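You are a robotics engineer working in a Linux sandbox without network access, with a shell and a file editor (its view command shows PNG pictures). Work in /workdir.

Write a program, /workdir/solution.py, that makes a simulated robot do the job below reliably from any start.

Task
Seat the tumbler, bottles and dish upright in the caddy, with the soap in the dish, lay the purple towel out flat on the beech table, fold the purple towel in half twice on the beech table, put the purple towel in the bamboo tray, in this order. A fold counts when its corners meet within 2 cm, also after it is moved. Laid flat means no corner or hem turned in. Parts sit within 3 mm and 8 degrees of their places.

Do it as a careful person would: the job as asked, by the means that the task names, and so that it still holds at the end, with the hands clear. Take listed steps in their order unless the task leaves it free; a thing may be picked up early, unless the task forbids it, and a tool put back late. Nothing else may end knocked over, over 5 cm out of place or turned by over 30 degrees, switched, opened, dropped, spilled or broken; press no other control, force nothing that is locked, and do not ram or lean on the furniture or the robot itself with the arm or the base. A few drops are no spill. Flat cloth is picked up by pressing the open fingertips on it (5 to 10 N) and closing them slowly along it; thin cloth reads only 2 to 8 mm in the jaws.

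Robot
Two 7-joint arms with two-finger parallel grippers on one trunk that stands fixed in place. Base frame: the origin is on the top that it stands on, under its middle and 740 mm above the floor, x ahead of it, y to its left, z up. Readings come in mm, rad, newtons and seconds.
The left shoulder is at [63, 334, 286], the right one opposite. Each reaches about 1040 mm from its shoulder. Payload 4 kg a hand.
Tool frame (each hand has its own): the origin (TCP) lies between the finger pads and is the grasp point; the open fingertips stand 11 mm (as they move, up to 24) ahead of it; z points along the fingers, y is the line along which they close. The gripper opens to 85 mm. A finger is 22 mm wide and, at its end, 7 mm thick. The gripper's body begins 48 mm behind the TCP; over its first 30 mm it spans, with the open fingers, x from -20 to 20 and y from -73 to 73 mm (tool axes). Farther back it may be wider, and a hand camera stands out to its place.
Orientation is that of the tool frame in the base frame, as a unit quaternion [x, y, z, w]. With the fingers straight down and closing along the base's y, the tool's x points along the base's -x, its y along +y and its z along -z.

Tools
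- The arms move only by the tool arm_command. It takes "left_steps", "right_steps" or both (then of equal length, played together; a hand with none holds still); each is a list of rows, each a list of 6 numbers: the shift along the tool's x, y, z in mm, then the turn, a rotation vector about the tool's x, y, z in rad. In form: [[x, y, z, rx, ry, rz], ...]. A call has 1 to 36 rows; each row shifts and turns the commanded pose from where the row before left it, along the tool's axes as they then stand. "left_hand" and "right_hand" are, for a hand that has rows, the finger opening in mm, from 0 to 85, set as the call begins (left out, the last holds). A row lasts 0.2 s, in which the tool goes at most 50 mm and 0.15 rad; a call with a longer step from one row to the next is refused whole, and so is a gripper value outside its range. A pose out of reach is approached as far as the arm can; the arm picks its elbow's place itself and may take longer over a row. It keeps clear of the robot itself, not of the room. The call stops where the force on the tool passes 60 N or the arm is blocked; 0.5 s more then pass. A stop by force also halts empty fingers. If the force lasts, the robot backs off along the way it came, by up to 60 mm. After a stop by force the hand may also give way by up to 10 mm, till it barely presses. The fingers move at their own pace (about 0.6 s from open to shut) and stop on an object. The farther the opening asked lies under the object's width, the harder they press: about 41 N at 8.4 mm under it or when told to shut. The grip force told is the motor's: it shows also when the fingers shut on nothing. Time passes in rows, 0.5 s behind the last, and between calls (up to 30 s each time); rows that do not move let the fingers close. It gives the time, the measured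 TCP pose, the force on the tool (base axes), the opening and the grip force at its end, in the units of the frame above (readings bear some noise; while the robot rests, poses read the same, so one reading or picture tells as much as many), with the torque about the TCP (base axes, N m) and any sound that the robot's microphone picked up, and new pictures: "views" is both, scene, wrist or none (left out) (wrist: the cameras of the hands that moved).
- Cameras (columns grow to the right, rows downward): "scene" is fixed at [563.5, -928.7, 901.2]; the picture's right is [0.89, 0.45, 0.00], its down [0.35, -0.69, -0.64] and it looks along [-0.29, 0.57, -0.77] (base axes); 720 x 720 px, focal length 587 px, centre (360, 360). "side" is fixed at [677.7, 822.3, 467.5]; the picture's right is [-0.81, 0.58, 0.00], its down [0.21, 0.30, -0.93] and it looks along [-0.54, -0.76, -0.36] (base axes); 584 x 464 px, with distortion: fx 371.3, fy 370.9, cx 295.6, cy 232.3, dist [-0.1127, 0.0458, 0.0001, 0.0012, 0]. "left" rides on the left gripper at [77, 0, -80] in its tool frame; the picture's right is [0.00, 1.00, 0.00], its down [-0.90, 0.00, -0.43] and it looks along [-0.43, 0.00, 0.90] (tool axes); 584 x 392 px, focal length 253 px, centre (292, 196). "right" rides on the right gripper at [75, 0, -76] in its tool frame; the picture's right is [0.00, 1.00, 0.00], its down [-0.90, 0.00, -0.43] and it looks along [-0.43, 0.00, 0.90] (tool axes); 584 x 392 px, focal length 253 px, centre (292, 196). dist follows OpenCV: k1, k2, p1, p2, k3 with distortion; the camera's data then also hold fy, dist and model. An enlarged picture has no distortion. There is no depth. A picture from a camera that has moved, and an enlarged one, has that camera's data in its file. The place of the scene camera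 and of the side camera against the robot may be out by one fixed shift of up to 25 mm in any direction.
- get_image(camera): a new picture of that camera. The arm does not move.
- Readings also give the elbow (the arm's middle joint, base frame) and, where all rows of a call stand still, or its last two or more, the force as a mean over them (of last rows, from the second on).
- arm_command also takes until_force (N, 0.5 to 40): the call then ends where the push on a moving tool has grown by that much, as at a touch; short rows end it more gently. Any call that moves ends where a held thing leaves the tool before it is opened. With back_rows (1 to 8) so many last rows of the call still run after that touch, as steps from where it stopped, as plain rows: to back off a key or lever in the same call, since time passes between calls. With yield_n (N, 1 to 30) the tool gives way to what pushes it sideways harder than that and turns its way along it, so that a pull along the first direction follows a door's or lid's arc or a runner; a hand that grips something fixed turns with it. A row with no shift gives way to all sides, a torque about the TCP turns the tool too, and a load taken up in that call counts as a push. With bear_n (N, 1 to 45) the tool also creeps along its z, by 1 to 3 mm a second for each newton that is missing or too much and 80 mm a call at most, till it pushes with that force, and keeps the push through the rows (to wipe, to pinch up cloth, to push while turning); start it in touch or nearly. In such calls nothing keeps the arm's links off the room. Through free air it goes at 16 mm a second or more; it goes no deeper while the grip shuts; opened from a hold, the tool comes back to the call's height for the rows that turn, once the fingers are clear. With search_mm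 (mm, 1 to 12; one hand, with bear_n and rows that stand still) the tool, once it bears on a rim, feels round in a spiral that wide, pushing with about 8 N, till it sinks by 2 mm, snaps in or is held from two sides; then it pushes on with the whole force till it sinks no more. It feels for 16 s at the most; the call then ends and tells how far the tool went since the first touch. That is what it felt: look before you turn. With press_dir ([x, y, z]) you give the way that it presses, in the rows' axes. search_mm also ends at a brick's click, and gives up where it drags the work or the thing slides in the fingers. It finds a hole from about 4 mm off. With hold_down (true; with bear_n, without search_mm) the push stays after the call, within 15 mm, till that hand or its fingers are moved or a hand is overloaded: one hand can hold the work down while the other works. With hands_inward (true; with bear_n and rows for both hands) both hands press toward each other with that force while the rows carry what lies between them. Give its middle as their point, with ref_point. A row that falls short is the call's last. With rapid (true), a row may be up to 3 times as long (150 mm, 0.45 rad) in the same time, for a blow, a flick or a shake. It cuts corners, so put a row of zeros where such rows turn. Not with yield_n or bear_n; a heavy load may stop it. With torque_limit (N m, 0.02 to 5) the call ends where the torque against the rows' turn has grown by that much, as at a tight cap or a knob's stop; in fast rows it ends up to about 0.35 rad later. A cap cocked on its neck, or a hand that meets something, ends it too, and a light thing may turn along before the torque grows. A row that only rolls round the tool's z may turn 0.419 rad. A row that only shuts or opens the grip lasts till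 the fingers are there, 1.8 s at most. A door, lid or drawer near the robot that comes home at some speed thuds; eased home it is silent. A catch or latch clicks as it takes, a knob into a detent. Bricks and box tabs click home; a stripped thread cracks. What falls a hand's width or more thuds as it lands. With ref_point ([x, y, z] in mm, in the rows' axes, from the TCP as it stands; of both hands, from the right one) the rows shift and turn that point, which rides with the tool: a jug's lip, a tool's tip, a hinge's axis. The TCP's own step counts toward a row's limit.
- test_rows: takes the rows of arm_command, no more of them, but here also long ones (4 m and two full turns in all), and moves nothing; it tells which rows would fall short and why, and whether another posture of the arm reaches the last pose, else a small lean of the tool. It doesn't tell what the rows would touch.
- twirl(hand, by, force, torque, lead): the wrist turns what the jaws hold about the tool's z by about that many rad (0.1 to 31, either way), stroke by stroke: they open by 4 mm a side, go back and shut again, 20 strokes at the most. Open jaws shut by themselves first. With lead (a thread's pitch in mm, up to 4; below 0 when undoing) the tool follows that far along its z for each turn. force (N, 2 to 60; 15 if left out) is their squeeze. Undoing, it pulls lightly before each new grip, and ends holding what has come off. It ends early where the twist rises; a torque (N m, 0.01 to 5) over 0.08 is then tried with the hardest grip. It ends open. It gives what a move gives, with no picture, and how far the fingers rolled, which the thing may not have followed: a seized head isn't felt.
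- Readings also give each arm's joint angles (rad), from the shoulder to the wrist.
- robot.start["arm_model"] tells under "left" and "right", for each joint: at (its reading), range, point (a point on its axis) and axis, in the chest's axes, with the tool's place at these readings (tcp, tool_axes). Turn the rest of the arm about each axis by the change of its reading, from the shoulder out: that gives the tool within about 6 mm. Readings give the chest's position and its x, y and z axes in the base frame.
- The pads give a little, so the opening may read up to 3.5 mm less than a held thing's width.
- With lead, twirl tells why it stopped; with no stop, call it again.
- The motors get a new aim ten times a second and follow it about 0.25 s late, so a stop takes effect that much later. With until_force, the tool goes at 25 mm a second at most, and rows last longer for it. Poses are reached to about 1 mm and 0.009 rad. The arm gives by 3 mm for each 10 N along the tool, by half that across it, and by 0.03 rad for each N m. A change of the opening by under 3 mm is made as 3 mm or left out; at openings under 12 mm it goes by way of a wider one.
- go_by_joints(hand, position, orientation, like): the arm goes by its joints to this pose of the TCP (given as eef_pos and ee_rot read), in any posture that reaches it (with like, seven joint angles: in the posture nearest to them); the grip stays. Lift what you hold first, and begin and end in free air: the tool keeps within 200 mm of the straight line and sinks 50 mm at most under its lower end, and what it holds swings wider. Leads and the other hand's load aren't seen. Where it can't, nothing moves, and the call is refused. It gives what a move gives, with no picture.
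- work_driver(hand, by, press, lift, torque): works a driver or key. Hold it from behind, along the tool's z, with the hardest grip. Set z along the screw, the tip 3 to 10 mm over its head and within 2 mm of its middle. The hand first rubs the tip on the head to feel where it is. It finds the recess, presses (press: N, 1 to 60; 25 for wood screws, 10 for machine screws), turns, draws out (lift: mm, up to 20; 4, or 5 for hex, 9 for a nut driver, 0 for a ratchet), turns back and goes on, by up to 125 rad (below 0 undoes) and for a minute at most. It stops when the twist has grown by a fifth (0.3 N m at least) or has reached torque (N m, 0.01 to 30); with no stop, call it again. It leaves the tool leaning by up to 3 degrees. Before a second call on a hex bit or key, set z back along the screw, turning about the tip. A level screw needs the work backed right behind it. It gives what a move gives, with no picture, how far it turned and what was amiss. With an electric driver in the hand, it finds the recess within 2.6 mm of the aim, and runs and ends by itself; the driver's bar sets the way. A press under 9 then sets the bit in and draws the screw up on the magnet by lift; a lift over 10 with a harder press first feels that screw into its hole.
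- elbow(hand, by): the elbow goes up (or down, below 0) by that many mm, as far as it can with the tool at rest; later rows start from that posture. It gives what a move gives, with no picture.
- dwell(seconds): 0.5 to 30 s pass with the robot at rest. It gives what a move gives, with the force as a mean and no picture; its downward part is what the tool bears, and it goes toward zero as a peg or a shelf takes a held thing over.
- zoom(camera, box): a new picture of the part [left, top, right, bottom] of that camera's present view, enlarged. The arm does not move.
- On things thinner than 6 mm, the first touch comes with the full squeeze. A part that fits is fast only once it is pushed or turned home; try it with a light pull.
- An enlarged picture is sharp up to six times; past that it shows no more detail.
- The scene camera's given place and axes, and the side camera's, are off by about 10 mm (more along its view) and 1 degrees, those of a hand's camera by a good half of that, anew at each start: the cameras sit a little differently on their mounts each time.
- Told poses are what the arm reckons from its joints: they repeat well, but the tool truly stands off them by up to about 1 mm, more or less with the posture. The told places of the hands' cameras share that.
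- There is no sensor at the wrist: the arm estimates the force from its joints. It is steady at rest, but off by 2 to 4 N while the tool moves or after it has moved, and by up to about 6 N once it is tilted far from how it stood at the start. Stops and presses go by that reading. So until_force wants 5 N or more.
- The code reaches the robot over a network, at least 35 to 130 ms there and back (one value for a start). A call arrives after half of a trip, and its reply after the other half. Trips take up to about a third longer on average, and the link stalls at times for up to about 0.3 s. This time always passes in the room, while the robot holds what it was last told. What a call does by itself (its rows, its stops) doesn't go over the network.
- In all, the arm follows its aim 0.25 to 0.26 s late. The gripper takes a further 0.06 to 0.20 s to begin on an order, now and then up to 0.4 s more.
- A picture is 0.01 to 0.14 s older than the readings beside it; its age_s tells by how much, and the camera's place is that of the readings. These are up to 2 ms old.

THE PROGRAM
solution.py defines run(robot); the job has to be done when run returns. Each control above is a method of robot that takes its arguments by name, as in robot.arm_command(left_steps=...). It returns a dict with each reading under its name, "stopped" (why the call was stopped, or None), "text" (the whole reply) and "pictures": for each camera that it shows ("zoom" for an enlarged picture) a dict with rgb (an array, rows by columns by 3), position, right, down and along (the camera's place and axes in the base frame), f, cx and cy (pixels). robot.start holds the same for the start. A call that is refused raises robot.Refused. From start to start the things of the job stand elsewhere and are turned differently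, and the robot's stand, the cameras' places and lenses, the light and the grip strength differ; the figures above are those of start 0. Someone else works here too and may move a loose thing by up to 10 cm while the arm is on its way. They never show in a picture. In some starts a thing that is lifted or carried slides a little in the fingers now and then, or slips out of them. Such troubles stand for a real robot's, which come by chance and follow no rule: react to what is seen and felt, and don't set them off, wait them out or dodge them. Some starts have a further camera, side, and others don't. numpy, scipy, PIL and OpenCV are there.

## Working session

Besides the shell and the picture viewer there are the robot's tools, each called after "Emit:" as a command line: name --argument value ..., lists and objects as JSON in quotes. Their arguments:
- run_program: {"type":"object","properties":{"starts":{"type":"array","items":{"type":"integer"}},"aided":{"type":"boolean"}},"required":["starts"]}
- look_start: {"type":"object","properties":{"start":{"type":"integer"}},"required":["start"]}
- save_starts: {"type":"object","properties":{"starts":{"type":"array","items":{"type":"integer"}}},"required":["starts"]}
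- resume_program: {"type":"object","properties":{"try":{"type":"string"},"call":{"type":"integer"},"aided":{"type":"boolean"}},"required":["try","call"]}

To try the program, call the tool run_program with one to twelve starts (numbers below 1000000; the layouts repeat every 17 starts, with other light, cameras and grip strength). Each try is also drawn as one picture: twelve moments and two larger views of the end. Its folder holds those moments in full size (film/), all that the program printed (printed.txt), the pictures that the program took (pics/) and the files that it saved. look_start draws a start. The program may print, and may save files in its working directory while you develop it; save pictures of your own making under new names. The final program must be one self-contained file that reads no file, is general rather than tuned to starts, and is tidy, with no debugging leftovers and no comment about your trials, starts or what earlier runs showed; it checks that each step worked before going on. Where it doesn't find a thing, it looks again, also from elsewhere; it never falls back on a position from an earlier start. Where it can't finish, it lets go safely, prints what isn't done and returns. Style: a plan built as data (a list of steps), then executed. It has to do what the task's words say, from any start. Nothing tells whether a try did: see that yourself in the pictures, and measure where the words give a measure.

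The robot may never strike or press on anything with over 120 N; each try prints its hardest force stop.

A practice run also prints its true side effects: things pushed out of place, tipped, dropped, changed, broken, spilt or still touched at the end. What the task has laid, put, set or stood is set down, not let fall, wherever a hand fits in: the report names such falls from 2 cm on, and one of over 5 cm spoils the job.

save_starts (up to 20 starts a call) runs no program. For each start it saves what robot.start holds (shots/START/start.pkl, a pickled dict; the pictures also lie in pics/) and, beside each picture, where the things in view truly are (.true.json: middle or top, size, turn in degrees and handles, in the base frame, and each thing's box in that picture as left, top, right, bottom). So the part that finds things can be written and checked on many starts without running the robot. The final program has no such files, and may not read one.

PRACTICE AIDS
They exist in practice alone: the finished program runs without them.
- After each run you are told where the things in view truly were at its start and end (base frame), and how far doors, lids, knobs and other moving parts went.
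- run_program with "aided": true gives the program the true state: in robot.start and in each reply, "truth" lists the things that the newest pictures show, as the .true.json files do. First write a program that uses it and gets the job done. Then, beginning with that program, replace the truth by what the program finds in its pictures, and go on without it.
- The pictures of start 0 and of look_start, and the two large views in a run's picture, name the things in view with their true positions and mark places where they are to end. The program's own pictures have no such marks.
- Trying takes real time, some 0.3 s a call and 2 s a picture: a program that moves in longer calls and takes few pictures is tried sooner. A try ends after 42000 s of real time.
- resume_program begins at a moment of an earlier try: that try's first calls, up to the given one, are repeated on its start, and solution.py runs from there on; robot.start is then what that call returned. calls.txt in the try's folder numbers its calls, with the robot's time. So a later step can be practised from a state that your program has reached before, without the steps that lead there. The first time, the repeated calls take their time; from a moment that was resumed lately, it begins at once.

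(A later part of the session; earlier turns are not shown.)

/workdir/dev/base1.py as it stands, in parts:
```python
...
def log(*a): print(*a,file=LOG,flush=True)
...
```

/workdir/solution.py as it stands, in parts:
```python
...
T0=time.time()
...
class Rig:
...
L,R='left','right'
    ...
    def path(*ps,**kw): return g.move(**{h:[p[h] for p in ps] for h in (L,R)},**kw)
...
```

```bash
cd /workdir; cat > dev/p1_core.py <<'E'
"""Fills the bathroom caddy, then spreads the towel, folds it twice and puts it in the tray.

Lengths are in mm and angles in degrees, in the robot's base frame.
"""
from collections import namedtuple

import cv2
import numpy as np
from scipy import ndimage
from scipy.optimize import least_squares
from scipy.spatial.transform import Rotation

LEFT, RIGHT = 'left', 'right'
HANDS = (LEFT, RIGHT)
SHOULDER = {LEFT: np.array([60., 330., 286.]), RIGHT: np.array([60., -330., 286.])}
UPPER_ARM, FOREARM, WRIST_TO_TCP = 420.8, 314.3, 309.5
WIDE_OPEN = 85
TOOL_DOWN = np.diag([-1., 1., -1.])
UP = np.array([0., 0., 1.])


class Trouble(Exception):
    """A step did not work as it should."""


# ---------------------------------------------------------------- geometry

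def wrap(angle):
    return (angle + 180) % 360 - 180


def direction(angle):
    return np.array([np.cos(np.radians(angle)), np.sin(np.radians(angle))])


def bearing(vector):
    return np.degrees(np.arctan2(vector[1], vector[0]))


def length(vector):
    return np.linalg.norm(vector, axis=-1)


def unit(vector):
    return vector / np.maximum(length(vector), 1e-9)[..., None]


def across(vector):
    """The plane vector turned a quarter turn to the left."""
    return np.stack([-vector[..., 1], vector[..., 0]], axis=-1)


def cross(a, b):
    return a[..., 0] * b[..., 1] - a[..., 1] * b[..., 0]


def turn(vector):
    return Rotation.from_rotvec(vector, degrees=True).as_matrix()


# A tool pose. The hand camera looks the way of `yaw`; the fingers point down,
# tipped toward the plane vector `lean` by that vector's length in degrees.
Pose = namedtuple('Pose', 'position yaw lean', defaults=[(0., 0.)])


def tool_axes(yaw, lean=(0., 0.)):
    return turn([lean[1], -lean[0], 0]) @ turn([0, 0, yaw]) @ TOOL_DOWN


def pose_of(position, axes):
    lean = np.degrees(np.arccos(np.clip(-axes[2, 2], -1, 1))) * unit(axes[:2, 2])
    upright = turn([lean[1], -lean[0], 0]).T @ axes
    return Pose(np.array(position, float), bearing(-upright[:, 0]), lean)


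def finger_reach(opening):
    """How far the fingertips stand ahead of the TCP."""
    return np.sqrt(3266 - (opening / 2 - 5.5) ** 2) - 32.9


def heading(hand, position):
    return bearing(np.asarray(position[:2]) - SHOULDER[hand][:2])


def wrist_twist(hand, position, yaw):
    """About the last joint's angle; the joint cannot pass half a turn."""
    return wrap(yaw - heading(hand, position) - 180)


def easier_yaw(hand, position, yaw):
    """Of the two yaws with the same closing line, the one that twists the wrist less."""
    return min((yaw, yaw + 180), key=lambda y: abs(wrist_twist(hand, position, y)))


def reach_margin(hand, position, lean):
    """Positive where the arm, with its elbow up, takes this pose with ease."""
    fingers = tool_axes(0, lean)[:, 2]
    wrist = np.asarray(position) - WRIST_TO_TCP * fingers - SHOULDER[hand]
    radius, span = length(wrist[:2]), length(wrist)
    s = np.clip(span, 110, 734)
    slope = np.arctan2(radius, wrist[2]) - np.arccos((UPPER_ARM ** 2 + s ** 2 - FOREARM ** 2) / (2 * UPPER_ARM * s))
    elbow = UPPER_ARM * np.r_[np.sin(slope) * unit(wrist[:2]), np.cos(slope)]
    bend = np.degrees(np.arccos(np.clip(unit(wrist - elbow) @ fingers, -1, 1)))
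    return min(span - 265, 705 - span, 3 * (110 - bend), elbow[0] + 140, radius - 70)


def reachable(hand, position, yaw, along=None, lean=(0., 0.)):
    """The pose, with the least further lean (along the given line, if any) that the arm needs."""
    along = direction(heading(hand, position)) if along is None else along
    for tip in sorted(range(-45, 76, 3), key=abs):
        if reach_margin(hand, position, lean + tip * along) > 0:
            return Pose(np.array(position, float), yaw, lean + tip * along)
    raise Trouble(f'the {hand} hand cannot reach {np.round(position)}')


# ---------------------------------------------------------------- the arms

class Arms:
    """Motion and readings."""

    def __init__(self, robot):
        self.robot = robot
        self.state = dict(robot.start)
        self.camera_fix = {hand: np.zeros(6) for hand in HANDS}

    def call(self, name, **arguments):
        try:
            reply = getattr(self.robot, name)(**arguments)
        except self.robot.Refused as refusal:
            raise Trouble(f'{name} was refused: {refusal}') from refusal
        self.state.update(reply)
        return reply

    def position(self, hand):
        return np.array(self.state[f'{hand}_eef_pos'], float)

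    def axes(self, hand):
        return Rotation.from_quat(self.state[f'{hand}_ee_rot']).as_matrix()

    def pose(self, hand):
        return pose_of(self.position(hand), self.axes(hand))

    def opening(self, hand):
        return self.state[f'{hand}_opening']

    def force(self, hand):
        return np.array(self.state[f'{hand}_contact_force'], float)

    def shifted(self, hand, shift):
        pose = self.pose(hand)
        return pose._replace(position=pose.position + shift)

    def at_height(self, hand, height):
        pose = self.pose(hand)
        return reachable(hand, (*pose.position[:2], height), pose.yaw)

    def _waypoints(self, hand, poses):
        """The present pose and the given ones as vectors, each yaw wound into the wrist's range."""
        here = self.pose(hand)
        joint = np.degrees(self.state[f'{hand}_joint angles'][6]) * (1 if hand == RIGHT else -1)
        twists = [joint + wrap(wrist_twist(hand, here.position, here.yaw) - joint)]
        for previous, pose in zip([here] + poses, poses):
            twist = wrist_twist(hand, pose.position, pose.yaw)
            if abs(wrap(pose.yaw - previous.yaw)) < 1:
                twist = twists[-1] + wrap(twist - twists[-1])
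            twists.append(twist)
        return np.array([[*pose.position, heading(hand, pose.position) + 180 + twist, *pose.lean]
                         for pose, twist in zip([here] + poses, twists)])

    def move(self, paths, step=45., swing=8., openings=None, rest=0, **options):
        """Takes each hand through its poses. Returns whether a touch that was asked for ended the move."""
        paths = {hand: path if isinstance(path, list) else [path] for hand, path in paths.items()}
        points = {hand: self._waypoints(hand, path) for hand, path in paths.items()}
        legs = np.array([np.diff(p, axis=0) for p in points.values()])
        counts = np.ceil(np.maximum(length(legs[..., :3]) / step, 1.03 * length(legs[..., 3:]) / swing).max(axis=0))
        times = np.concatenate([[0]] + [i + np.arange(1, n + 1) / n for i, n in enumerate(np.maximum(counts, 1))])
        rows = {}
        for hand, p in points.items():
            line = np.array([np.interp(times, np.arange(len(p)), column) for column in p.T]).T
            axes = [tool_axes(q[3], q[4:]) for q in line]
            rows[hand] = [[*(a.T @ shift), *Rotation.from_matrix(a.T @ b).as_rotvec()]
                          for a, b, shift in zip(axes, axes[1:], np.diff(line[:, :3], axis=0))] + [[0.] * 6] * rest
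        options.update({f'{hand}_hand': float(np.clip(width, 0, WIDE_OPEN)) for hand, width in (openings or {}).items()})
        for first in range(0, len(times) - 1 + rest, 36):
            part = {f'{hand}_steps': np.array(r[first:first + 36]).tolist() for hand, r in rows.items()}
            stopped = self.call('arm_command', **part, **options)['stopped']
            if stopped and 'until_force' in options and 'left the tool' not in stopped:
                return True
            if stopped:
                raise Trouble(stopped)
        for hand, p in points.items():
            if length(self.position(hand) - p[-1, :3]) > 20:
                raise Trouble(f'the {hand} hand fell short of {np.round(p[-1, :3])}')
        return False

    def grip(self, openings, rows=1, **options):
        for hand, width in openings.items():
            options.update({f'{hand}_hand': float(np.clip(width, 0, WIDE_OPEN)), f'{hand}_steps': [[0.] * 6] * rows})
        return self.call('arm_command', **options)

    def view(self, camera, box=None):
        if box is None:
            picture = self.call('get_image', camera=camera)['pictures'][camera]
        else:
            picture = self.call('zoom', camera=camera, box=[int(round(b)) for b in box])['pictures']['zoom']
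        if camera in HANDS:
            return View(picture, self.axes(camera), self.camera_fix[camera])
        return View(picture, np.eye(3), np.zeros(6))


# ---------------------------------------------------------------- pictures

class View:
    """A picture with its camera; `fix` is the camera's shift and turn on its mount."""

    def __init__(self, picture, mount, fix):
        self.rgb = np.asarray(picture['rgb'])
        self.focal = float(picture['f'])
        self.centre = np.array([picture['cx'], picture['cy']], float) - 0.5
        self.size = np.array(self.rgb.shape[1::-1])
        self.mount = mount
        self.told_origin = np.array(picture['position'], float)
        told = np.array([picture['right'], picture['down'], picture['along']], float).T
        self.told_axes = Rotation.from_matrix(told).as_matrix()
        self.refit(fix)

    def refit(self, fix):
        self.origin = self.told_origin + self.mount @ fix[:3]
        self.axes = turn(self.mount @ fix[3:]) @ self.told_axes

    def pixel(self, points):
        local = (np.asarray(points) - self.origin) @ self.axes
        return self.centre + self.focal * local[..., :2] / np.maximum(local[..., 2:], 1.)

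    def ray(self, pixels):
        flat = (np.asarray(pixels, float) - self.centre) / self.focal
        return unit(flat @ self.axes[:, :2].T + self.axes[:, 2])

    def on_plane(self, pixels, height):
        ray = self.ray(pixels)
        return self.origin + ray * ((height - self.origin[2]) / np.minimum(ray[..., 2], -0.05))[..., None]

    def logs(self, blur=0.8):
        """The logarithms of red, green and blue."""
        return np.moveaxis(np.log(cv2.GaussianBlur(self.rgb.astype(np.float32), (0, 0), blur) + 8), 2, 0)

    def clear(self, pixels, margin=3):
        """Which pixels lie in the picture and are not hidden by the camera's own open fingers."""
        pixels = np.asarray(pixels)
        inside = np.all((pixels >= margin) & (pixels < self.size - margin), axis=-1)
        in_tool = self.ray(pixels) @ self.mount
        ahead, aside = -in_tool[..., 0] / in_tool[..., 2], np.abs(in_tool[..., 1] / in_tool[..., 2])
        return inside & (ahead < np.where(aside < 0.36, 1.25, 0.66))


def sample(image, pixels):
    pixels = np.asarray(pixels)
    return ndimage.map_coordinates(image, [pixels[..., 1], pixels[..., 0]], order=1, mode='nearest')


def lifted(points, height):
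    """Plane points as points in space at the given height."""
    points = np.asarray(points, float)
    return np.concatenate([points, np.full(points.shape[:-1] + (1,), float(height))], axis=-1)

E
cat > dev/p3_towel.py <<'E'

# ---------------------------------------------------------------- seeing the towel

TOWEL_LONG, TOWEL_SHORT, CLOTH = 500., 300., 4.
TABLE_FRONT = 570.

# A convex corner of an outline: where it is, the ways its two edges run from it, and its angle.
Corner = namedtuple('Corner', 'point edges angle index')


class Outline:
    """The outline of the purple cloth in a view, taken as lying at the given height."""

    SPACING = 2.

    def __init__(self, view, height=CLOTH):
        self.view, self.height = view, height
        red, green, blue = view.logs()
        purple = red + blue - 2 * green
        mask = ndimage.binary_opening((purple > 0.3) & (blue > red - 0.05), iterations=2)
        labels, count = ndimage.label(mask)
        areas = np.bincount(labels.ravel())[1:]
        if count == 0 or areas.max() < 600:
            raise Trouble('the towel is not in view')
        self.mask = ndimage.binary_fill_holes(labels == 1 + areas.argmax())
        contours, _ = cv2.findContours(self.mask.astype(np.uint8), cv2.RETR_EXTERNAL, cv2.CHAIN_APPROX_NONE)
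        pixels = max(contours, key=len)[::-1, 0].astype(float)
        pixels = self._sharpened(ndimage.gaussian_filter1d(pixels, 1., axis=0, mode='wrap'))
        points = view.on_plane(pixels, height)[:, :2]
        if cross(points, np.roll(points, -1, axis=0)).sum() < 0:
            points = points[::-1]
        points = np.vstack([points, points[:1]])
        arc = np.r_[0, np.cumsum(length(np.diff(points, axis=0)))]
        self.points = np.array([np.interp(np.arange(0, arc[-1], self.SPACING), arc, c) for c in points.T]).T
        self.seen = view.clear(view.pixel(lifted(self.points, height)))
        moments = cv2.moments(self.points.astype(np.float32))
        self.area = moments['m00']
        self.middle = np.array([moments['m10'], moments['m01']]) / self.area

    def _sharpened(self, pixels):
        """Moves each outline pixel to where the colour changes most."""
        rgb = cv2.GaussianBlur(self.view.rgb.astype(np.float32), (0, 0), 0.8)
        tint = (rgb[..., 2] - rgb[..., 1]) / (rgb.sum(axis=2) + 30)
        normal = across(unit(np.roll(pixels, -2, axis=0) - np.roll(pixels, 2, axis=0)))
        offsets = np.arange(-3, 3.1, 0.5)
        change = np.abs(np.gradient(sample(tint, pixels[:, None] + offsets[:, None] * normal[:, None]), axis=1)) ** 2
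        shift = change @ offsets / (change.sum(axis=1) + 1e-9)
        return pixels + ndimage.gaussian_filter1d(shift, 1., mode='wrap')[:, None] * normal

    def along(self, index, start, stop):
        """Indices of the outline from `start` to `stop` mm past an index (before it, where negative)."""
        steps = np.arange(abs(start), abs(stop) + 1, self.SPACING) * np.sign(stop) / self.SPACING
        return (index + steps.astype(int)) % len(self.points)

    def inward(self, index, span=50):
        """The direction that halves the outline's angle at an index."""
        ends = self.points[[self.along(index, span, span)[0], self.along(index, span, -span)[0]]]
        back, ahead = unit(ends - self.points[index])[::-1]
        return direction(bearing(ahead) + (bearing(back) - bearing(ahead)) % 360 / 2)

    def farthest(self, toward):
        return int(np.argmax(np.where(self.seen, self.points @ toward, -np.inf)))

    def corners(self, least=60, most=120):
        """Sharp convex corners with straight edges."""
        before, after = (np.roll(self.points, k, axis=0) - self.points for k in (12, -12))
        bend = np.degrees(np.arctan2(cross(after, before), np.sum(after * before, axis=1))) % 360
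        found = []
        for index in np.flatnonzero((bend == ndimage.minimum_filter1d(bend, 25, mode='wrap')) & (bend < 135)):
            sides = [self.along(index, 8, reach) for reach in (50, -50)]
            if not all(self.seen[side].all() for side in sides):
                continue
            lines = [fit_line(self.points[side]) for side in sides]
            (p, u, rough_u), (q, v, rough_v) = lines
            angle = np.degrees(np.arccos(np.clip(u @ v, -1, 1)))
            if not least < angle < most or max(rough_u, rough_v) > 2.:
                continue
            point = p + u * cross(q - p, v) / cross(u, v)
            if length(point - self.points[index]) < 9:
                found.append(Corner(point, (u, v), angle, index))
        return found

    def straight_run(self, index, way, tolerance=5.):
        """How far the outline runs straight from an index, forward or back (way 1 or -1), and where that ends."""
        indices = self.along(index, 8, way * 520)
        for count in range(20, len(indices), 2):
            points = self.points[indices[:count]]
            chord = unit(points[-1] - points[0])
            if np.abs(cross(chord, points - points[0])).max() > tolerance or not self.seen[indices[count]]:
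                break
        return length(points[-1] - self.points[index]), indices[count - 1]

    def seam_strength(self, start, toward, reach=90):
        """How clearly an edge of cloth on cloth runs from a point about the given way."""
        brightness = self.view.logs(0.7).mean(axis=0)
        inner = ndimage.binary_erosion(self.mask, iterations=3).astype(np.float32)
        steps, offsets = np.arange(15, reach, 3.), np.arange(-12, 12.1, 1.)
        best = 0.
        for swing in range(-15, 16, 2):
            way = direction(bearing(toward) + swing)
            grid = start + steps[:, None, None] * way + offsets[None, :, None] * across(way)
            pixels = self.view.pixel(lifted(grid, 2 * CLOTH))
            level = sample(brightness, pixels)
            valley = (level[:, :-6] + level[:, 6:]) / 2 - level[:, 3:-3]
            valley *= sample(inner, pixels)[:, 3:-3] > 0.9
            best = max(best, np.minimum(valley, 0.15).mean(axis=0).max())
        return best

    def rectangle(self):
        """The least rectangle round the outline: middle, direction of its side nearest to x, and its two sizes."""
        middle, sizes, angle = cv2.minAreaRect(self.points.astype(np.float32))
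        quarters = round(angle / 90)
        return np.array(middle), direction(angle - 90 * quarters), np.array(sizes[::-1] if quarters % 2 else sizes)


def fit_line(points):
    """A point of the best line, its direction from the first point to the last, and the points' scatter about it."""
    middle = points.mean(axis=0)
    way = np.linalg.svd(points - middle, full_matrices=False)[2][0]
    way = way * np.sign(way @ (points[-1] - points[0]))
    return middle, way, cross(way, points - middle).std()


# ---------------------------------------------------------------- handling the towel

PINCH_OPENING, PINCH_INSET, PINCH_FORCE = 60, 40., 8
EMPTY_JAWS = 2.2
CORNER_SPAN = TOWEL_SHORT - np.sqrt(2) * PINCH_INSET
FLAT_REAR = 60.


class TowelWork:
    """Works the towel in the free lane of the table between the caddy (at y = low) and the tray (at y = high)."""

    def __init__(self, arms, low, high):
        self.arms, self.low, self.high = arms, low, high
        self.middle = (low + high) / 2
        self.flat_y = float(np.clip(-70., low + 175, high - 175))

    def park(self, hand):
        side = 1 if hand == LEFT else -1
        return reachable(hand, (380, self.middle + 330 * side, 330), 180 - 60 * side)

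    def look(self, hand, where, height, yaw, cloth_height=CLOTH, other=None):
        paths = {hand: reachable(hand, (*where, height), yaw)}
        if other is not None:
            paths[LEFT if hand == RIGHT else RIGHT] = other
        self.arms.move(paths, openings={hand: WIDE_OPEN})
        return Outline(self.arms.view(hand), cloth_height)

    def survey(self, where=None, cloth_height=CLOTH):
        """The whole towel's outline, with the hands empty."""
        spots = [(320, self.flat_y) if where is None else where, (430, self.high), (430, self.low), (200, self.middle)]
        for spot in spots:
            for height in (340, 420, 480):
                try:
                    outline = self.look(RIGHT, spot, height, 270, cloth_height, self.park(LEFT))
                except Trouble:
                    break
                if outline.seen.all():
                    return outline
                spot = np.clip(outline.middle, (200, self.low), (500, self.high))
        raise Trouble('the towel was not found')

    def pinch(self, grips, opening=PINCH_OPENING, thickness=CLOTH, force=PINCH_FORCE):
        """Presses the open fingertips on the cloth and shuts them; `grips` gives each hand's place and yaw."""
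        paths = {}
        for hand, (point, yaw) in grips.items():
            down = reachable(hand, (*point, finger_reach(opening) + thickness + 2), yaw, direction(yaw))
            paths[hand] = [down._replace(position=down.position + rise * UP) for rise in (110, 40, 0)]
        self.arms.move(paths, openings={hand: opening for hand in grips})
        self.arms.grip({hand: 0 for hand in grips}, bear_n=force)
        self.check_hold(*grips)

    def check_hold(self, *hands):
        for hand in hands:
            if self.arms.opening(hand) < EMPTY_JAWS:
                raise Trouble(f'the {hand} hand holds no cloth')

    def carry(self, paths, step=35.):
        self.arms.move(paths, step=step)
        self.check_hold(*paths)

    def release(self, hands, opening=WIDE_OPEN, away=(0., 0.)):
        self.arms.grip({hand: opening for hand in hands})
        self.arms.move({hand: self.arms.shifted(hand, (*away, 110)) for hand in hands})

    def abreast(self, places, half_span, yaws, y=None):
        """Paths for both hands, side by side, through places given as (x, z)."""
        y = self.flat_y if y is None else y
        return {hand: [reachable(hand, (x, y + side * half_span, z), yaws[hand]) for x, z in places]
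                for hand, side in ((LEFT, 1), (RIGHT, -1))}

    def grip_at(self, hand, outline, index):
        inward = outline.inward(index)
        point = outline.points[index] + PINCH_INSET * inward
        return {hand: (point, easier_yaw(hand, point, bearing(inward)))}

    def take_corner(self, outline, choice):
        """Hung from a point of its rim, the towel ends in a corner: the left hand trails that, the right takes it."""
        arms, x = self.arms, 390
        spread = length(outline.points - outline.middle)
        peaks = np.flatnonzero(spread == ndimage.maximum_filter1d(spread, 40, mode='wrap'))
        peaks = [i for i in peaks[np.argsort(-spread[peaks])] if self.is_free(outline.points[i], 10)]
        if not peaks:
            peaks = [int(np.argmin(length(outline.points - (330, self.middle))))]
        arms.move({LEFT: arms.at_height(LEFT, 300), RIGHT: self.park(RIGHT)})
        self.pinch(self.grip_at(LEFT, outline, peaks[choice % len(peaks)]), opening=65, thickness=12)
        start = self.low + 70
        places = [(start + 60, 590), (start, 590), (start + 20, 500), (start + 170, 440), (self.high + 80, 220)]
        self.carry({LEFT: [arms.at_height(LEFT, 300)] + [reachable(LEFT, (x, y, z), 90) for y, z in places]})
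        outline = self.look(RIGHT, (x, self.high - 330), 260, 270)
        tip = outline.farthest(direction(-90))
        corners = [c for c in outline.corners(65, 110) if length(c.point - outline.points[tip]) < 30]
        if not corners or not self.is_free(outline.points[tip], -20):
            raise Trouble('no clean corner came out')
        grip = self.grip_at(RIGHT, outline, corners[0].index)
        self.pinch(grip)
        arms.move({RIGHT: arms.at_height(RIGHT, 260)})
        arms.grip({LEFT: WIDE_OPEN})
        arms.move({LEFT: self.park(LEFT), RIGHT: reachable(RIGHT, (x, self.middle, 610), 270)}, step=35)
        self.check_hold(RIGHT)

    def is_free(self, point, margin):
        return self.low + margin < point[1] < self.high - margin and 110 < point[0] < TABLE_FRONT - margin

    def stretch_diagonal(self):
        """The right hand holds a corner and trails the opposite one onto the table; the left takes that."""
        arms, x, start = self.arms, 390, self.high - 110
        places = [(start, 610), (start, 545), (start - 130, 490), (self.low + 20, 270)]
        self.carry({RIGHT: [reachable(RIGHT, (x, y, z), 270) for y, z in places]})
        outline = self.look(LEFT, (x, start - 20), 260, 90)
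        tip = outline.farthest(direction(90))
        if outline.points[tip][1] - arms.position(RIGHT)[1] < 200:
            raise Trouble('the towel hangs too short to be held by a corner')
        self.pinch(self.grip_at(LEFT, outline, tip), thickness=2 * CLOTH)
        self.carry({LEFT: arms.at_height(LEFT, 130)})

    def take_next_corner(self, way):
        """Lays the two free corners down, moving along x the given way, and takes the one next to the right hand's.

        Returns False where that one has come to lie under the other.
        """
        arms, half = self.arms, 230
        places = [(390 - way * 130, 350), (390 - way * 130, 290), (390 - way * 20, 235), (390 + way * 130, 85)]
        self.carry(self.abreast(places, half, {LEFT: 90, RIGHT: 270}, self.low + 75 + half))
        held = arms.position(RIGHT)[:2]
        self.release([LEFT])
        outline = self.look(LEFT, held + (-way * 140, 230), 300, 90)
        ears = [c for c in outline.corners(70, 110)
                if 170 < length(c.point - held) < 310 and way * (held - c.point)[0] > 110]
        if not ears:
            raise Trouble('no corner lies next to the held one')
        ear = max(ears, key=lambda c: way * (held - c.point)[0])
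        if not self.lies_on_top(outline, ear, way):
            return False
        self.pinch(self.grip_at(LEFT, outline, ear.index))
        return True

    @staticmethod
    def lies_on_top(outline, ear, way):
        """The two laid halves cross at a notch; the upper one's edge is seen to go on from there."""
        onward = -way
        rim = outline.along(ear.index, 60, onward * 330)
        ends = outline.points[rim[[0, -1]]]
        notch = rim[np.argmax(onward * cross(unit(ends[1] - ends[0]), outline.points[rim] - ends[0]))]
        own, other = (-fit_line(outline.points[outline.along(notch, 8, reach)])[1] for reach in (-onward * 60, onward * 60))
        strengths = [outline.seam_strength(outline.points[notch], toward) for toward in (own, other)]
        return strengths[0] > strengths[1]

    def lay_forward(self, yaws):
        """The hands hold a short edge: the other one is trailed onto the table, toward the robot."""
        arms, half = self.arms, CORNER_SPAN / 2 - 10
        self.carry({hand: arms.at_height(hand, 170) for hand in HANDS})
        self.carry(self.abreast([(330, 560), (140, 545)], half, yaws))
        self.carry(self.abreast([(150, 500), (290, 450), (555, 220), (520, 70)], half, yaws))
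        self.release(HANDS)

    def lay_flat(self, yaws):
        """The hands hold a short edge: the towel is drawn back over the table's front edge until it lies flat."""
        half, x = CORNER_SPAN / 2 - 5, FLAT_REAR + PINCH_INSET / np.sqrt(2)
        self.carry({hand: self.arms.at_height(hand, 150) for hand in HANDS})
        self.carry(self.abreast([(470, 530), (610, 520)], half, yaws))
        self.carry(self.abreast([(610, 410), (420, 220), (x + 100, 70), (x, 36)], half, yaws))
        self.release(HANDS, PINCH_OPENING, (30, 0))

    def take_rear_edge(self, outline):
        """Takes the two corners of a short edge that lies open toward the robot; returns the hands' yaws."""
        for left in outline.corners(70, 110):
            for right in outline.corners(70, 110):
                edge = left.point - right.point
                run, _ = outline.straight_run(left.index, 1, 12.)
                if abs(length(edge) - TOWEL_SHORT) < 25 and abs(bearing(edge) - 90) < 40 and run > TOWEL_SHORT - 40:
                    self.arms.move({LEFT: reachable(LEFT, (*left.point + (60, 0), 250), 135),
                                    RIGHT: reachable(RIGHT, (*right.point + (60, 0), 250), 225)})
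                    self.pinch({**self.grip_at(LEFT, outline, left.index), **self.grip_at(RIGHT, outline, right.index)})
                    return {LEFT: 135, RIGHT: 225}
        return None

    @staticmethod
    def is_flat(outline):
        _, _, sizes = outline.rectangle()
        return (np.abs(sizes - (TOWEL_LONG, TOWEL_SHORT)).max() < 15 and outline.area > 0.96 * sizes.prod()
                and len(outline.corners(80, 100)) == 4)

    def put_down(self):
        """Lowers whatever cloth the hands hold onto the middle of the lane and lets go."""
        arms = self.arms
        holding = [hand for hand in HANDS if EMPTY_JAWS < arms.opening(hand) < 40]
        for hand in HANDS:
            if hand not in holding:
                arms.move({hand: [arms.at_height(hand, max(arms.position(hand)[2], 200)), self.park(hand)]},
                          openings={hand: WIDE_OPEN})
        if holding:
            offsets = {LEFT: 110, RIGHT: -110} if len(holding) == 2 else {holding[0]: 0}
            arms.move({hand: [reachable(hand, (360, self.middle + offset, z), arms.pose(hand).yaw) for z in (450, 90)]
                       for hand, offset in offsets.items()}, step=35)
            self.release(holding)
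E
python - <<'E'
import sys,pickle,numpy as np,cv2,glob
exec(open('dev/p1_core.py').read()+open('dev/p3_towel.py').read())
np.set_printoptions(precision=1,suppress=True)
for f in sorted(glob.glob('runs/007_start*/[be]_*.pkl'))+['runs/007_start1/a_heap.pkl']:
    p=pickle.load(open(f,'rb')); h='right' if '/b_' in f else 'left'
    v=View(p,Rotation.from_quat(p['last'][h+'_ee_rot']).as_matrix(),np.zeros(6))
    try: o=Outline(v)
    except Trouble as e: print(f,e); continue
    C=np.array([t for t in p['truth'] if 'own_corners' in t][0]['own_corners'])
    print(f[8:],round(o.area),o.seen.mean().round(2),[(c.point.round().tolist(),round(c.angle),round(length(C[:,:2]-c.point).min(),1),round(bearing(o.inward(c.index)))) for c in o.corners()])
E
```

```text
_start0/b_tip.pkl 14961 0.72 [([403.0, -191.0], 87, np.float64(7.2), 70)]
_start0/e_ear.pkl 9137 0.54 [([401.0, 81.0], 96, np.float64(4.4), -21)]
_start1/b_tip.pkl 15604 0.61 [([351.0, -169.0], 90, np.float64(6.0), 77)]
_start1/e_ear.pkl 6443 0.56 [([392.0, -201.0], 90, np.float64(7.1), 7)]
_start2/b_tip.pkl 9035 0.66 [([327.0, -98.0], 104, np.float64(85.8), 33), ([434.0, -135.0], 79, np.float64(27.0), 123)]
runs/007_start2/e_ear.pkl the towel is not in view
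_start3/b_tip.pkl 16108 0.64 [([374.0, -174.0], 90, np.float64(9.2), 76)]
_start3/e_ear.pkl 4472 0.56 [([406.0, -198.0], 90, np.float64(5.1), 9)]
_start5/b_tip.pkl 13028 0.66 [([424.0, -167.0], 89, np.float64(4.5), 83)]
_start5/e_ear.pkl 14768 0.55 [([416.0, 83.0], 93, np.float64(3.3), -18), ([398.0, -204.0], 91, np.float64(4.9), 19)]
_start6/b_tip.pkl 7438 0.63 [([370.0, -123.0], 87, np.float64(3.0), 61)]
_start6/e_ear.pkl 6003 0.56 [([400.0, -212.0], 94, np.float64(7.4), 17)]
_start1/a_heap.pkl 38989 1.0 []
```

```bash
cd /workdir; python - <<'E'
s=open('dev/p3_towel.py').read()
s=s.replace("""        arms.grip({LEFT: WIDE_OPEN})
        arms.move({LEFT: self.park(LEFT), RIGHT: reachable(RIGHT, (x, self.middle, 610), 270)}, step=35)
        self.check_hold(RIGHT)
""","""        arms.grip({LEFT: WIDE_OPEN})
""")
s=s.replace("""        places = [(start, 610), (start, 545),""","""        arms.move({LEFT: self.park(LEFT)})
        places = [(self.middle - 60, 450), (start, 610), (start, 545),""")
open('dev/p3_towel.py','w').write(s)
E
cat > dev/dbg.py <<'E'

# ======== development overlay
import sys, time, pickle, traceback
np.set_printoptions(precision=1, suppress=True, linewidth=200)
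LOG = open('log.txt', 'w'); T0 = time.time(); COUNT = [0]
def log(*a): print(*a, file=LOG, flush=True)
def truth(arms, name): return [t for t in arms.state.get('truth') or [] if name in t['name']]
def own(arms):
    t = [t for t in truth(arms, 'towel') if 'own_corners' in t]
    return (np.array(t[0]['own_corners']).astype(int).tolist(), t[0]['lies_open']) if t else ''
def callers():
    f = sys._getframe(2); out = []
    while f and f.f_code.co_name != 'run':
        if f.f_code.co_name not in ('move', 'call', 'grip', 'view', 'carry', '<dictcomp>', '<listcomp>', '<lambda>'): out.append(f.f_code.co_name)
        f = f.f_back
    return out[::-1]
_call = Arms.call
def call(self, name, **k):
    r = _call(self, name, **k); COUNT[0] += 1; who = callers(); self.tag = f"{COUNT[0]:03d}_" + '_'.join(who[-2:])
    if name in ('get_image', 'zoom'):
        p = list(r['pictures'].values())[0]
        pickle.dump(dict(p, camera=k['camera'], fix=dict(self.camera_fix), truth=r.get('truth'), last={k: v for k, v in self.state.items() if k not in ('pictures', 'arm_model')}), open(self.tag + '.pkl', 'wb'))
        cv2.imwrite(self.tag + '.png', p['rgb'][:, :, ::-1]); log(self.tag, 'PIC', k['camera'])
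    else:
        hs = [h for h in HANDS if h + '_steps' in k or k.get('hand') == h]
        log(self.tag, f"t{r['time']:.0f}", *[f"{h[0].upper()}{self.position(h).round().astype(int).tolist()}w{self.opening(h):.1f}F{length(self.force(h)):.0f}" for h in hs],
            str(own(self)).replace(' ', '') if SHOW_TOWEL[0] else '', ('STOP ' + r['stopped'][:90]) if r.get('stopped') else '', r.get('sound') or '')
    return r
Arms.call = call
SHOW_TOWEL = [True]
def box(c, s, yaw): return np.array(c[:2]) + np.array([[i * s[0] / 2, j * s[1] / 2] for i in (-1, 1) for j in (-1, 1)]) @ turn([0, 0, yaw])[:2, :2].T
def true_lane(arms):
    c, r = truth(arms, 'caddy')[0], truth(arms, 'tray')[0]
    return box(c['centre'], c['size'], c['yaw'])[:, 1].max(), box(r['top'], (200, 300), r['yaw'])[:, 1].min(), r
E
cat > dev/x8.py <<'E'
def flatten(w, first):
    arms = w.arms
    for attempt in range(3):
        try:
            o = w.survey()
            if w.is_flat(o): return o
            yaws = w.take_rear_edge(o)
            if not yaws:
                w.take_corner(o, first + attempt)
                for way in (-1, 1):
                    w.stretch_diagonal()
                    if w.take_next_corner(way): break
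                else: raise Trouble('neither way')
                log('WAY', way)
                yaws = {LEFT: 135, RIGHT: 225}
                if way < 0:
                    w.lay_forward({LEFT: 225, RIGHT: 315})
                    yaws = w.take_rear_edge(w.survey((380, w.flat_y)))
                    if not yaws: raise Trouble('no rear edge')
            w.lay_flat(yaws)
            o = w.survey(); log('RECT', o.rectangle(), o.area, len(o.corners(80, 100)), own(arms))
            if w.is_flat(o): return o
        except Trouble as t:
            log('TROUBLE', t); print('trouble', str(t)[:60]); arms.view('scene'); w.put_down()
_ss = Outline.seam_strength
def ss(self, *a):
    v = _ss(self, *a); log('SEAM', a, round(float(v), 4)); return v
Outline.seam_strength = ss
_carry = TowelWork.carry
def carry(self, paths, **k):
    _carry(self, paths, **k)
    if len(paths) == 2 and self.arms.position(LEFT)[2] > 480: self.arms.view('scene')
TowelWork.carry = carry
def gaps(arms):
    c = np.array(own(arms)[0], float); return {f'{i}{j}': int(length(c[i, :2] - c[j, :2])) for i in range(4) for j in range(i)}
def pair(centre, side, half, z, yaw, lean=np.zeros(2)):
    return {h: reachable(h, (*(np.array(centre) + s * half * side), z), yaw, lean=lean) for h, s in ((LEFT, 1), (RIGHT, -1))}
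def route(*ps): return {h: [p[h] for p in ps] for h in HANDS}
def run(robot):
    arms = Arms(robot); low, high, tray = true_lane(arms); w = TowelWork(arms, low, high)
    k = {273: 0, 384: 2, 319: 3, 351: 4, 277: 5}.get(int(truth(arms, 'caddy')[0]['centre'][0]), 1)
    if k == 0 and truth(arms, 'caddy')[0]['centre'][1] < -380: k = 1
    o = flatten(w, [0, 0, 1, 1, 2, 3][k])
    if o is None: print('not flat'); return
    print('flat at', arms.state['time'])
    try:
        c = np.array(own(arms)[0], float)[:, :2]; m = c.mean(0); _, u, sz = o.rectangle(); v = across(u); log('MID', m, o.rectangle())
        W = [60, 60, 60, 60, 75, 75][k]; half = 128; Y = np.array([0, 1.]); X = np.array([1., 0]); y = w.flat_y
        arms.move(pair(m, v, half, 250, 90))
        w.pinch({LEFT: (m + half * v, bearing(v)), RIGHT: (m - half * v, bearing(v))}, opening=W)
        H = 250 - W / 2 + 24; t = np.array([[0, 0, -30, -30, 0, -30][k], 0.])
        w.carry(route(pair(m, v, half, 150, bearing(v)), pair((250, y), Y, half, H + 25, 90), pair((170, y), Y, half, H + 20, 90)), step=30); arms.view('scene')
        w.carry(route(pair((300, y), Y, half, H - 20, 90), pair((470, y), Y, half, 65, 90, t), pair((520, y), Y, half, 42, 90, t)), step=30); arms.view('scene')
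        w.release(HANDS, 66, (20, 0))
        o = w.survey((420, y), 8); log('FOLD1', o.rectangle(), own(arms), gaps(arms)); print('fold1', gaps(arms))
        m, u, sz = o.rectangle(); v = across(u); half = sz[0] / 2 - 24; x = m[0]
        W, F = [(60, 8), (75, 12), (60, 14), (75, 8), (60, 8), (70, 10)][k]
        arms.move(pair(m, -u, half, 250, 180))
        if k < 4: w.pinch({LEFT: (m - half * u, bearing(-u)), RIGHT: (m + half * u, bearing(-u))}, opening=W, thickness=10, force=F)
        else:
            arms.move({LEFT: reachable(LEFT, (*(m - half * u), 250), 90), RIGHT: reachable(RIGHT, (*(m + half * u), 250), 270)})
            w.pinch({LEFT: (m - (half + 4) * u, bearing(v)), RIGHT: (m + (half + 4) * u, bearing(-v))}, opening=W, thickness=10, force=F)
        def P(y, z, t=0):
            p = pair((x, y), -X, half, z, 180, np.array([0., t]))
            return p if k < 4 else {LEFT: p[LEFT]._replace(yaw=90), RIGHT: p[RIGHT]._replace(yaw=270)}
        H = 150 - (W / 2 if k < 4 else 11) + 24; t = t[0] * (k < 4)
        w.carry(route(P(m[1], 110), P(low + 120, H + 25), P(low + 70, H + 20)), step=25); arms.view('scene')
        w.carry(route(P(low + 170, H - 20), P(high - 150, 65, t), P(high - 110, 50, t)), step=25); arms.view('scene')
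        w.release(HANDS, 66, (0, 10))
        o = w.survey((x, high - 160), 14); log('FOLD2', o.rectangle(), own(arms), gaps(arms)); print('fold2', gaps(arms))
        arms.move({RIGHT: reachable(RIGHT, (x, high - 160, 140), 270)}); arms.view(RIGHT)
        m, u, sz = o.rectangle(); v = across(u); half = 85
        W, inset, tip = [(70, 22, 15), (70, 22, 30), (60, 15, 15), (60, 40, 0), (80, 25, 15), (50, 12, 30)][k]
        c = m + (sz[1] / 2 - inset) * v; lean = -tip * v; z = finger_reach(W) * np.cos(np.radians(tip)) + max(W / 2 * np.sin(np.radians(tip)) + 6, 20)
        c = c + finger_reach(W) * np.sin(np.radians(tip)) * v
        arms.move(pair(c, -u, half, 250, 180))
        arms.move(route(*[pair(c, -u, half, zz, bearing(-u), lean) for zz in (100, z)]), openings={h: W for h in HANDS})
        arms.grip({h: 0 for h in HANDS}, bear_n=8); arms.view('scene'); w.check_hold(*HANDS)
        tc = np.array(tray['top'][:2]); tv = direction(tray['yaw']); tu = -across(tv)
        Q = lambda d, z, t=0: pair(tc + d * tv, -tu, half, z, bearing(-tu), -t * tv)
        w.carry(route(pair(c - 30 * v, -u, half, 120, bearing(-u)), Q(-170, 185), Q(-100, 180)), step=25); arms.view('scene')
        w.carry(route(Q(-20, 140), Q(30, 85, tip), Q(55, 58, tip)), step=25); arms.view('scene')
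        w.release(HANDS, 45)
        o = w.survey(tc, 20); log('TRAY', o.rectangle(), tc, own(arms), gaps(arms)); print('tray', gaps(arms))
    except Trouble as t:
        log('TROUBLE', t); print('trouble', str(t)[:60]); arms.view('scene')
E
cat dev/p1_core.py dev/p3_towel.py dev/dbg.py dev/x8.py > solution.py; python -c "import ast;ast.parse(open('solution.py').read())"
cat > dev/fake.py <<'E'
# kinematic dry run: python dev/fake.py start  (pictures are synthetic: a flat towel) - catches plain bugs
import pickle,sys,json,glob,numpy as np
from scipy.spatial.transform import Rotation as Rot
class Robot:
    class Refused(Exception): pass
    def __init__(s,k):
        s.start=pickle.load(open(f'/workdir/shots/{k}/start.pkl','rb')); s.st={k:v for k,v in s.start.items()}
        s.start['truth']=json.load(open(glob.glob(f'/workdir/shots/{k}/pics/*scene.true.json')[0]))['things']; s.st['truth']=s.start['truth']
    def arm_command(s,**k):
        for h in('left','right'):
            if h+'_steps' in k:
                rows=np.array(k[h+'_steps']); assert 1<=len(rows)<=36
                assert np.linalg.norm(rows[:,:3],axis=1).max()<=50.01 and np.linalg.norm(rows[:,3:],axis=1).max()<=0.15
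                p=np.array(s.st[h+'_eef_pos']); R=Rot.from_quat(s.st[h+'_ee_rot'])
                for r in rows: p=p+R.apply(r[:3]); R=R*Rot.from_rotvec(r[3:])
                s.st[h+'_eef_pos']=p.tolist(); s.st[h+'_ee_rot']=R.as_quat().tolist()
                x=R.as_matrix()[:,0]; b=(60,330 if h=='left' else -330)
                tw=(np.degrees(np.arctan2(-x[1],-x[0])-np.arctan2(p[1]-b[1],p[0]-b[0]))-180+180)%360-180
                if abs(tw)>150: print('twist',h,round(tw),p.round())
                j=list(s.st[h+'_joint angles']); j[6]=np.radians(tw)*(1 if h=='right' else -1); s.st[h+'_joint angles']=j
                if h+'_hand' in k: s.st[h+'_opening']=max(k[h+'_hand'],5)
        s.st['time']+=1; return dict(s.st,stopped=None,text='')
    def get_image(s,camera):
        p=dict(s.start['pictures'][camera])
        if camera in('left','right'):
            R0=Rot.from_quat(s.start[camera+'_ee_rot']); R=Rot.from_quat(s.st[camera+'_ee_rot'])*R0.inv()
            p['position']=R.apply(np.array(p['position'])-s.start[camera+'_eef_pos'])+s.st[camera+'_eef_pos']
            for a in('right','down','along'): p[a]=R.apply(p[a])
            v,u=np.mgrid[:392,:584]+.5; d=p['along']+((u-p['cx'])/p['f'])[...,None]*p['right']+((v-p['cy'])/p['f'])[...,None]*p['down']
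            q=p['position']+d*(-p['position'][2]/np.minimum(d[...,2],-.01))[...,None]
            m=(abs(q[...,0]-310)<s.size[0]/2)&(abs(q[...,1]+70)<s.size[1]/2)
            p['rgb']=np.where(m[...,None],np.uint8([120,70,160]),np.uint8([200,180,140]))
        return dict(s.st,pictures={camera:p},stopped=None)
    size=(500,300)
E
mkdir -p /tmp/dry; cd /tmp/dry; python - <<'E'
import sys; sys.path.insert(0,'/workdir/dev'); from fake import Robot
exec(open('/workdir/solution.py').read())
for k in (0,4):
    r=Robot(k); arms=Arms(r); low,high,tray=true_lane(arms); w=TowelWork(arms,low,high)
    o=w.survey(); print(o.rectangle(),w.is_flat(o))
    y=w.take_rear_edge(o); print(y); w.lay_flat(y); w.lay_forward({LEFT:225,RIGHT:315})
    for f in (lambda:w.take_corner(o,0),w.stretch_diagonal,lambda:w.take_next_corner(-1),lambda:w.take_next_corner(1),w.put_down):
        try: f()
        except Trouble as t: print(t)
    print(w.lies_on_top(o,o.corners()[0],1))
    own=lambda a:([[60,-220,0],[560,-220,0],[560,80,0],[60,80,0]],1)
    run(Robot(k))
E
```

```text
(array([310.1, -69. ]), array([1., 0.]), array([495.3, 297.4])) True
{'left': 135, 'right': 225}
no clean corner came out
no corner lies next to the held one
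no corner lies next to the held one
True
flat at 1.0
fold1 {'10': 500, '20': 583, '21': 300, '30': 300, '31': 583, '32': 500}
fold2 {'10': 500, '20': 583, '21': 300, '30': 300, '31': 583, '32': 500}
tray {'10': 500, '20': 583, '21': 300, '30': 300, '31': 583, '32': 500}
(array([310. , -69.8]), array([1., 0.]), array([496.2, 298.8])) True
{'left': 135, 'right': 225}Traceback (most recent call last):
  File "<stdin>", line 6, in <module>
  File "<string>", line 539, in lay_forward
  File "<string>", line 456, in abreast
  File "<string>", line 113, in reachable
Trouble: the right hand cannot reach [ 140. -227.  545.]
```

```bash
cd /workdir; python - <<'E'
exec(open('dev/p1_core.py').read())
for x,z in ((88,36),(88,146),(118,146),(140,545),(170,545),(200,545),(170,270)):
    out=[]
    for y in (-120,-160,-190,-227):
        try: p=reachable(RIGHT,(x,y,z),225); out.append(round(float(p.lean@direction(heading(RIGHT,p.position)))))
        except Trouble: out.append(None)
    print(x,z,out)
E
```

```text
88 36 [-9, -18, -24, -33]
88 146 [0, -9, -15, -24]
118 146 [0, -6, -12, -21]
140 545 [12, 12, 15, None]
170 545 [12, 12, 15, None]
200 545 [9, 12, 12, 15]
170 270 [0, 0, 0, 0]
```

```bash
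cd /workdir; python - <<'E'
s=open('dev/p3_towel.py').read()
s=s.replace('''    def abreast(self, places, half_span, yaws, y=None):
        """Paths for both hands, side by side, through places given as (x, z)."""
        y = self.flat_y if y is None else y
        return {hand: [reachable(hand, (x, y + side * half_span, z), yaws[hand]) for x, z in places]''','''    @staticmethod
    def abreast(places, half_span, yaws):
        """Paths for both hands, side by side, whose middle goes through the places."""
        return {hand: [reachable(hand, (x, y + side * half_span, z), yaws[hand]) for x, y, z in places]''')
s=s.replace('''        places = [(390 - way * 130, 350), (390 - way * 130, 290), (390 - way * 20, 235), (390 + way * 130, 85)]
        self.carry(self.abreast(places, half, {LEFT: 90, RIGHT: 270}, self.low + 75 + half))''','''        places = [(390 + way * x, self.low + 75 + half, z) for x, z in ((-130, 350), (-130, 290), (-20, 235), (130, 85))]
        self.carry(self.abreast(places, half, {LEFT: 90, RIGHT: 270}))''')
s=s.replace('''        arms, half = self.arms, CORNER_SPAN / 2 - 10
''','''        arms, half, y = self.arms, CORNER_SPAN / 2 - 10, self.flat_y
''')
s=s.replace("[(330, 560), (140, 545)]","[(330, y, 560), (140, -70, 545)]").replace("[(150, 500), (290, 450), (555, 220), (520, 70)]","[(150, -70, 500), (290, y, 450), (555, y, 220), (520, y, 70)]")
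s=s.replace("half, x = CORNER_SPAN / 2 - 5, FLAT_REAR + PINCH_INSET / np.sqrt(2)","half, x, y = CORNER_SPAN / 2 - 5, FLAT_REAR + PINCH_INSET / np.sqrt(2), self.flat_y")
s=s.replace("[(470, 530), (610, 520)]","[(470, y, 530), (610, y, 520)]").replace("[(610, 410), (420, 220), (x + 100, 70), (x, 36)]","[(610, y, 410), (420, y, 220), (x + 100, y, 70), (x, y, 36)]")
open('dev/p3_towel.py','w').write(s)
E
cat dev/p1_core.py dev/p3_towel.py dev/dbg.py dev/x8.py > solution.py
cd /tmp/dry; python - <<'E'
import sys; sys.path.insert(0,'/workdir/dev'); from fake import Robot
exec(open('/workdir/solution.py').read())
own=lambda a:([[60,-220,0],[560,-220,0],[560,80,0],[60,80,0]],1)
for k in range(6):
    r=Robot(k); arms=Arms(r); low,high,tray=true_lane(arms); w=TowelWork(arms,low,high)
    o=w.survey()
    y=w.take_rear_edge(o); w.lay_flat(y); w.lay_forward({LEFT:225,RIGHT:315})
    for f in (lambda:w.take_corner(o,0),w.stretch_diagonal,lambda:w.take_next_corner(-1),lambda:w.take_next_corner(1),w.put_down):
        try: f()
        except Trouble as t: 
            if 'reach' in str(t): print(t)
    gaps=lambda a:''
    run(Robot(k))
E
```

```text
flat at 1.0
fold1 
fold2 
tray 
flat at 1.0
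fold1 
fold2 
tray 
flat at 1.0
fold1 
fold2 
tray 
flat at 1.0
fold1 
fold2 
tray 
flat at 2.0
fold1 
fold2 
tray 
flat at 1.0
fold1 
fold2 
tray 
```

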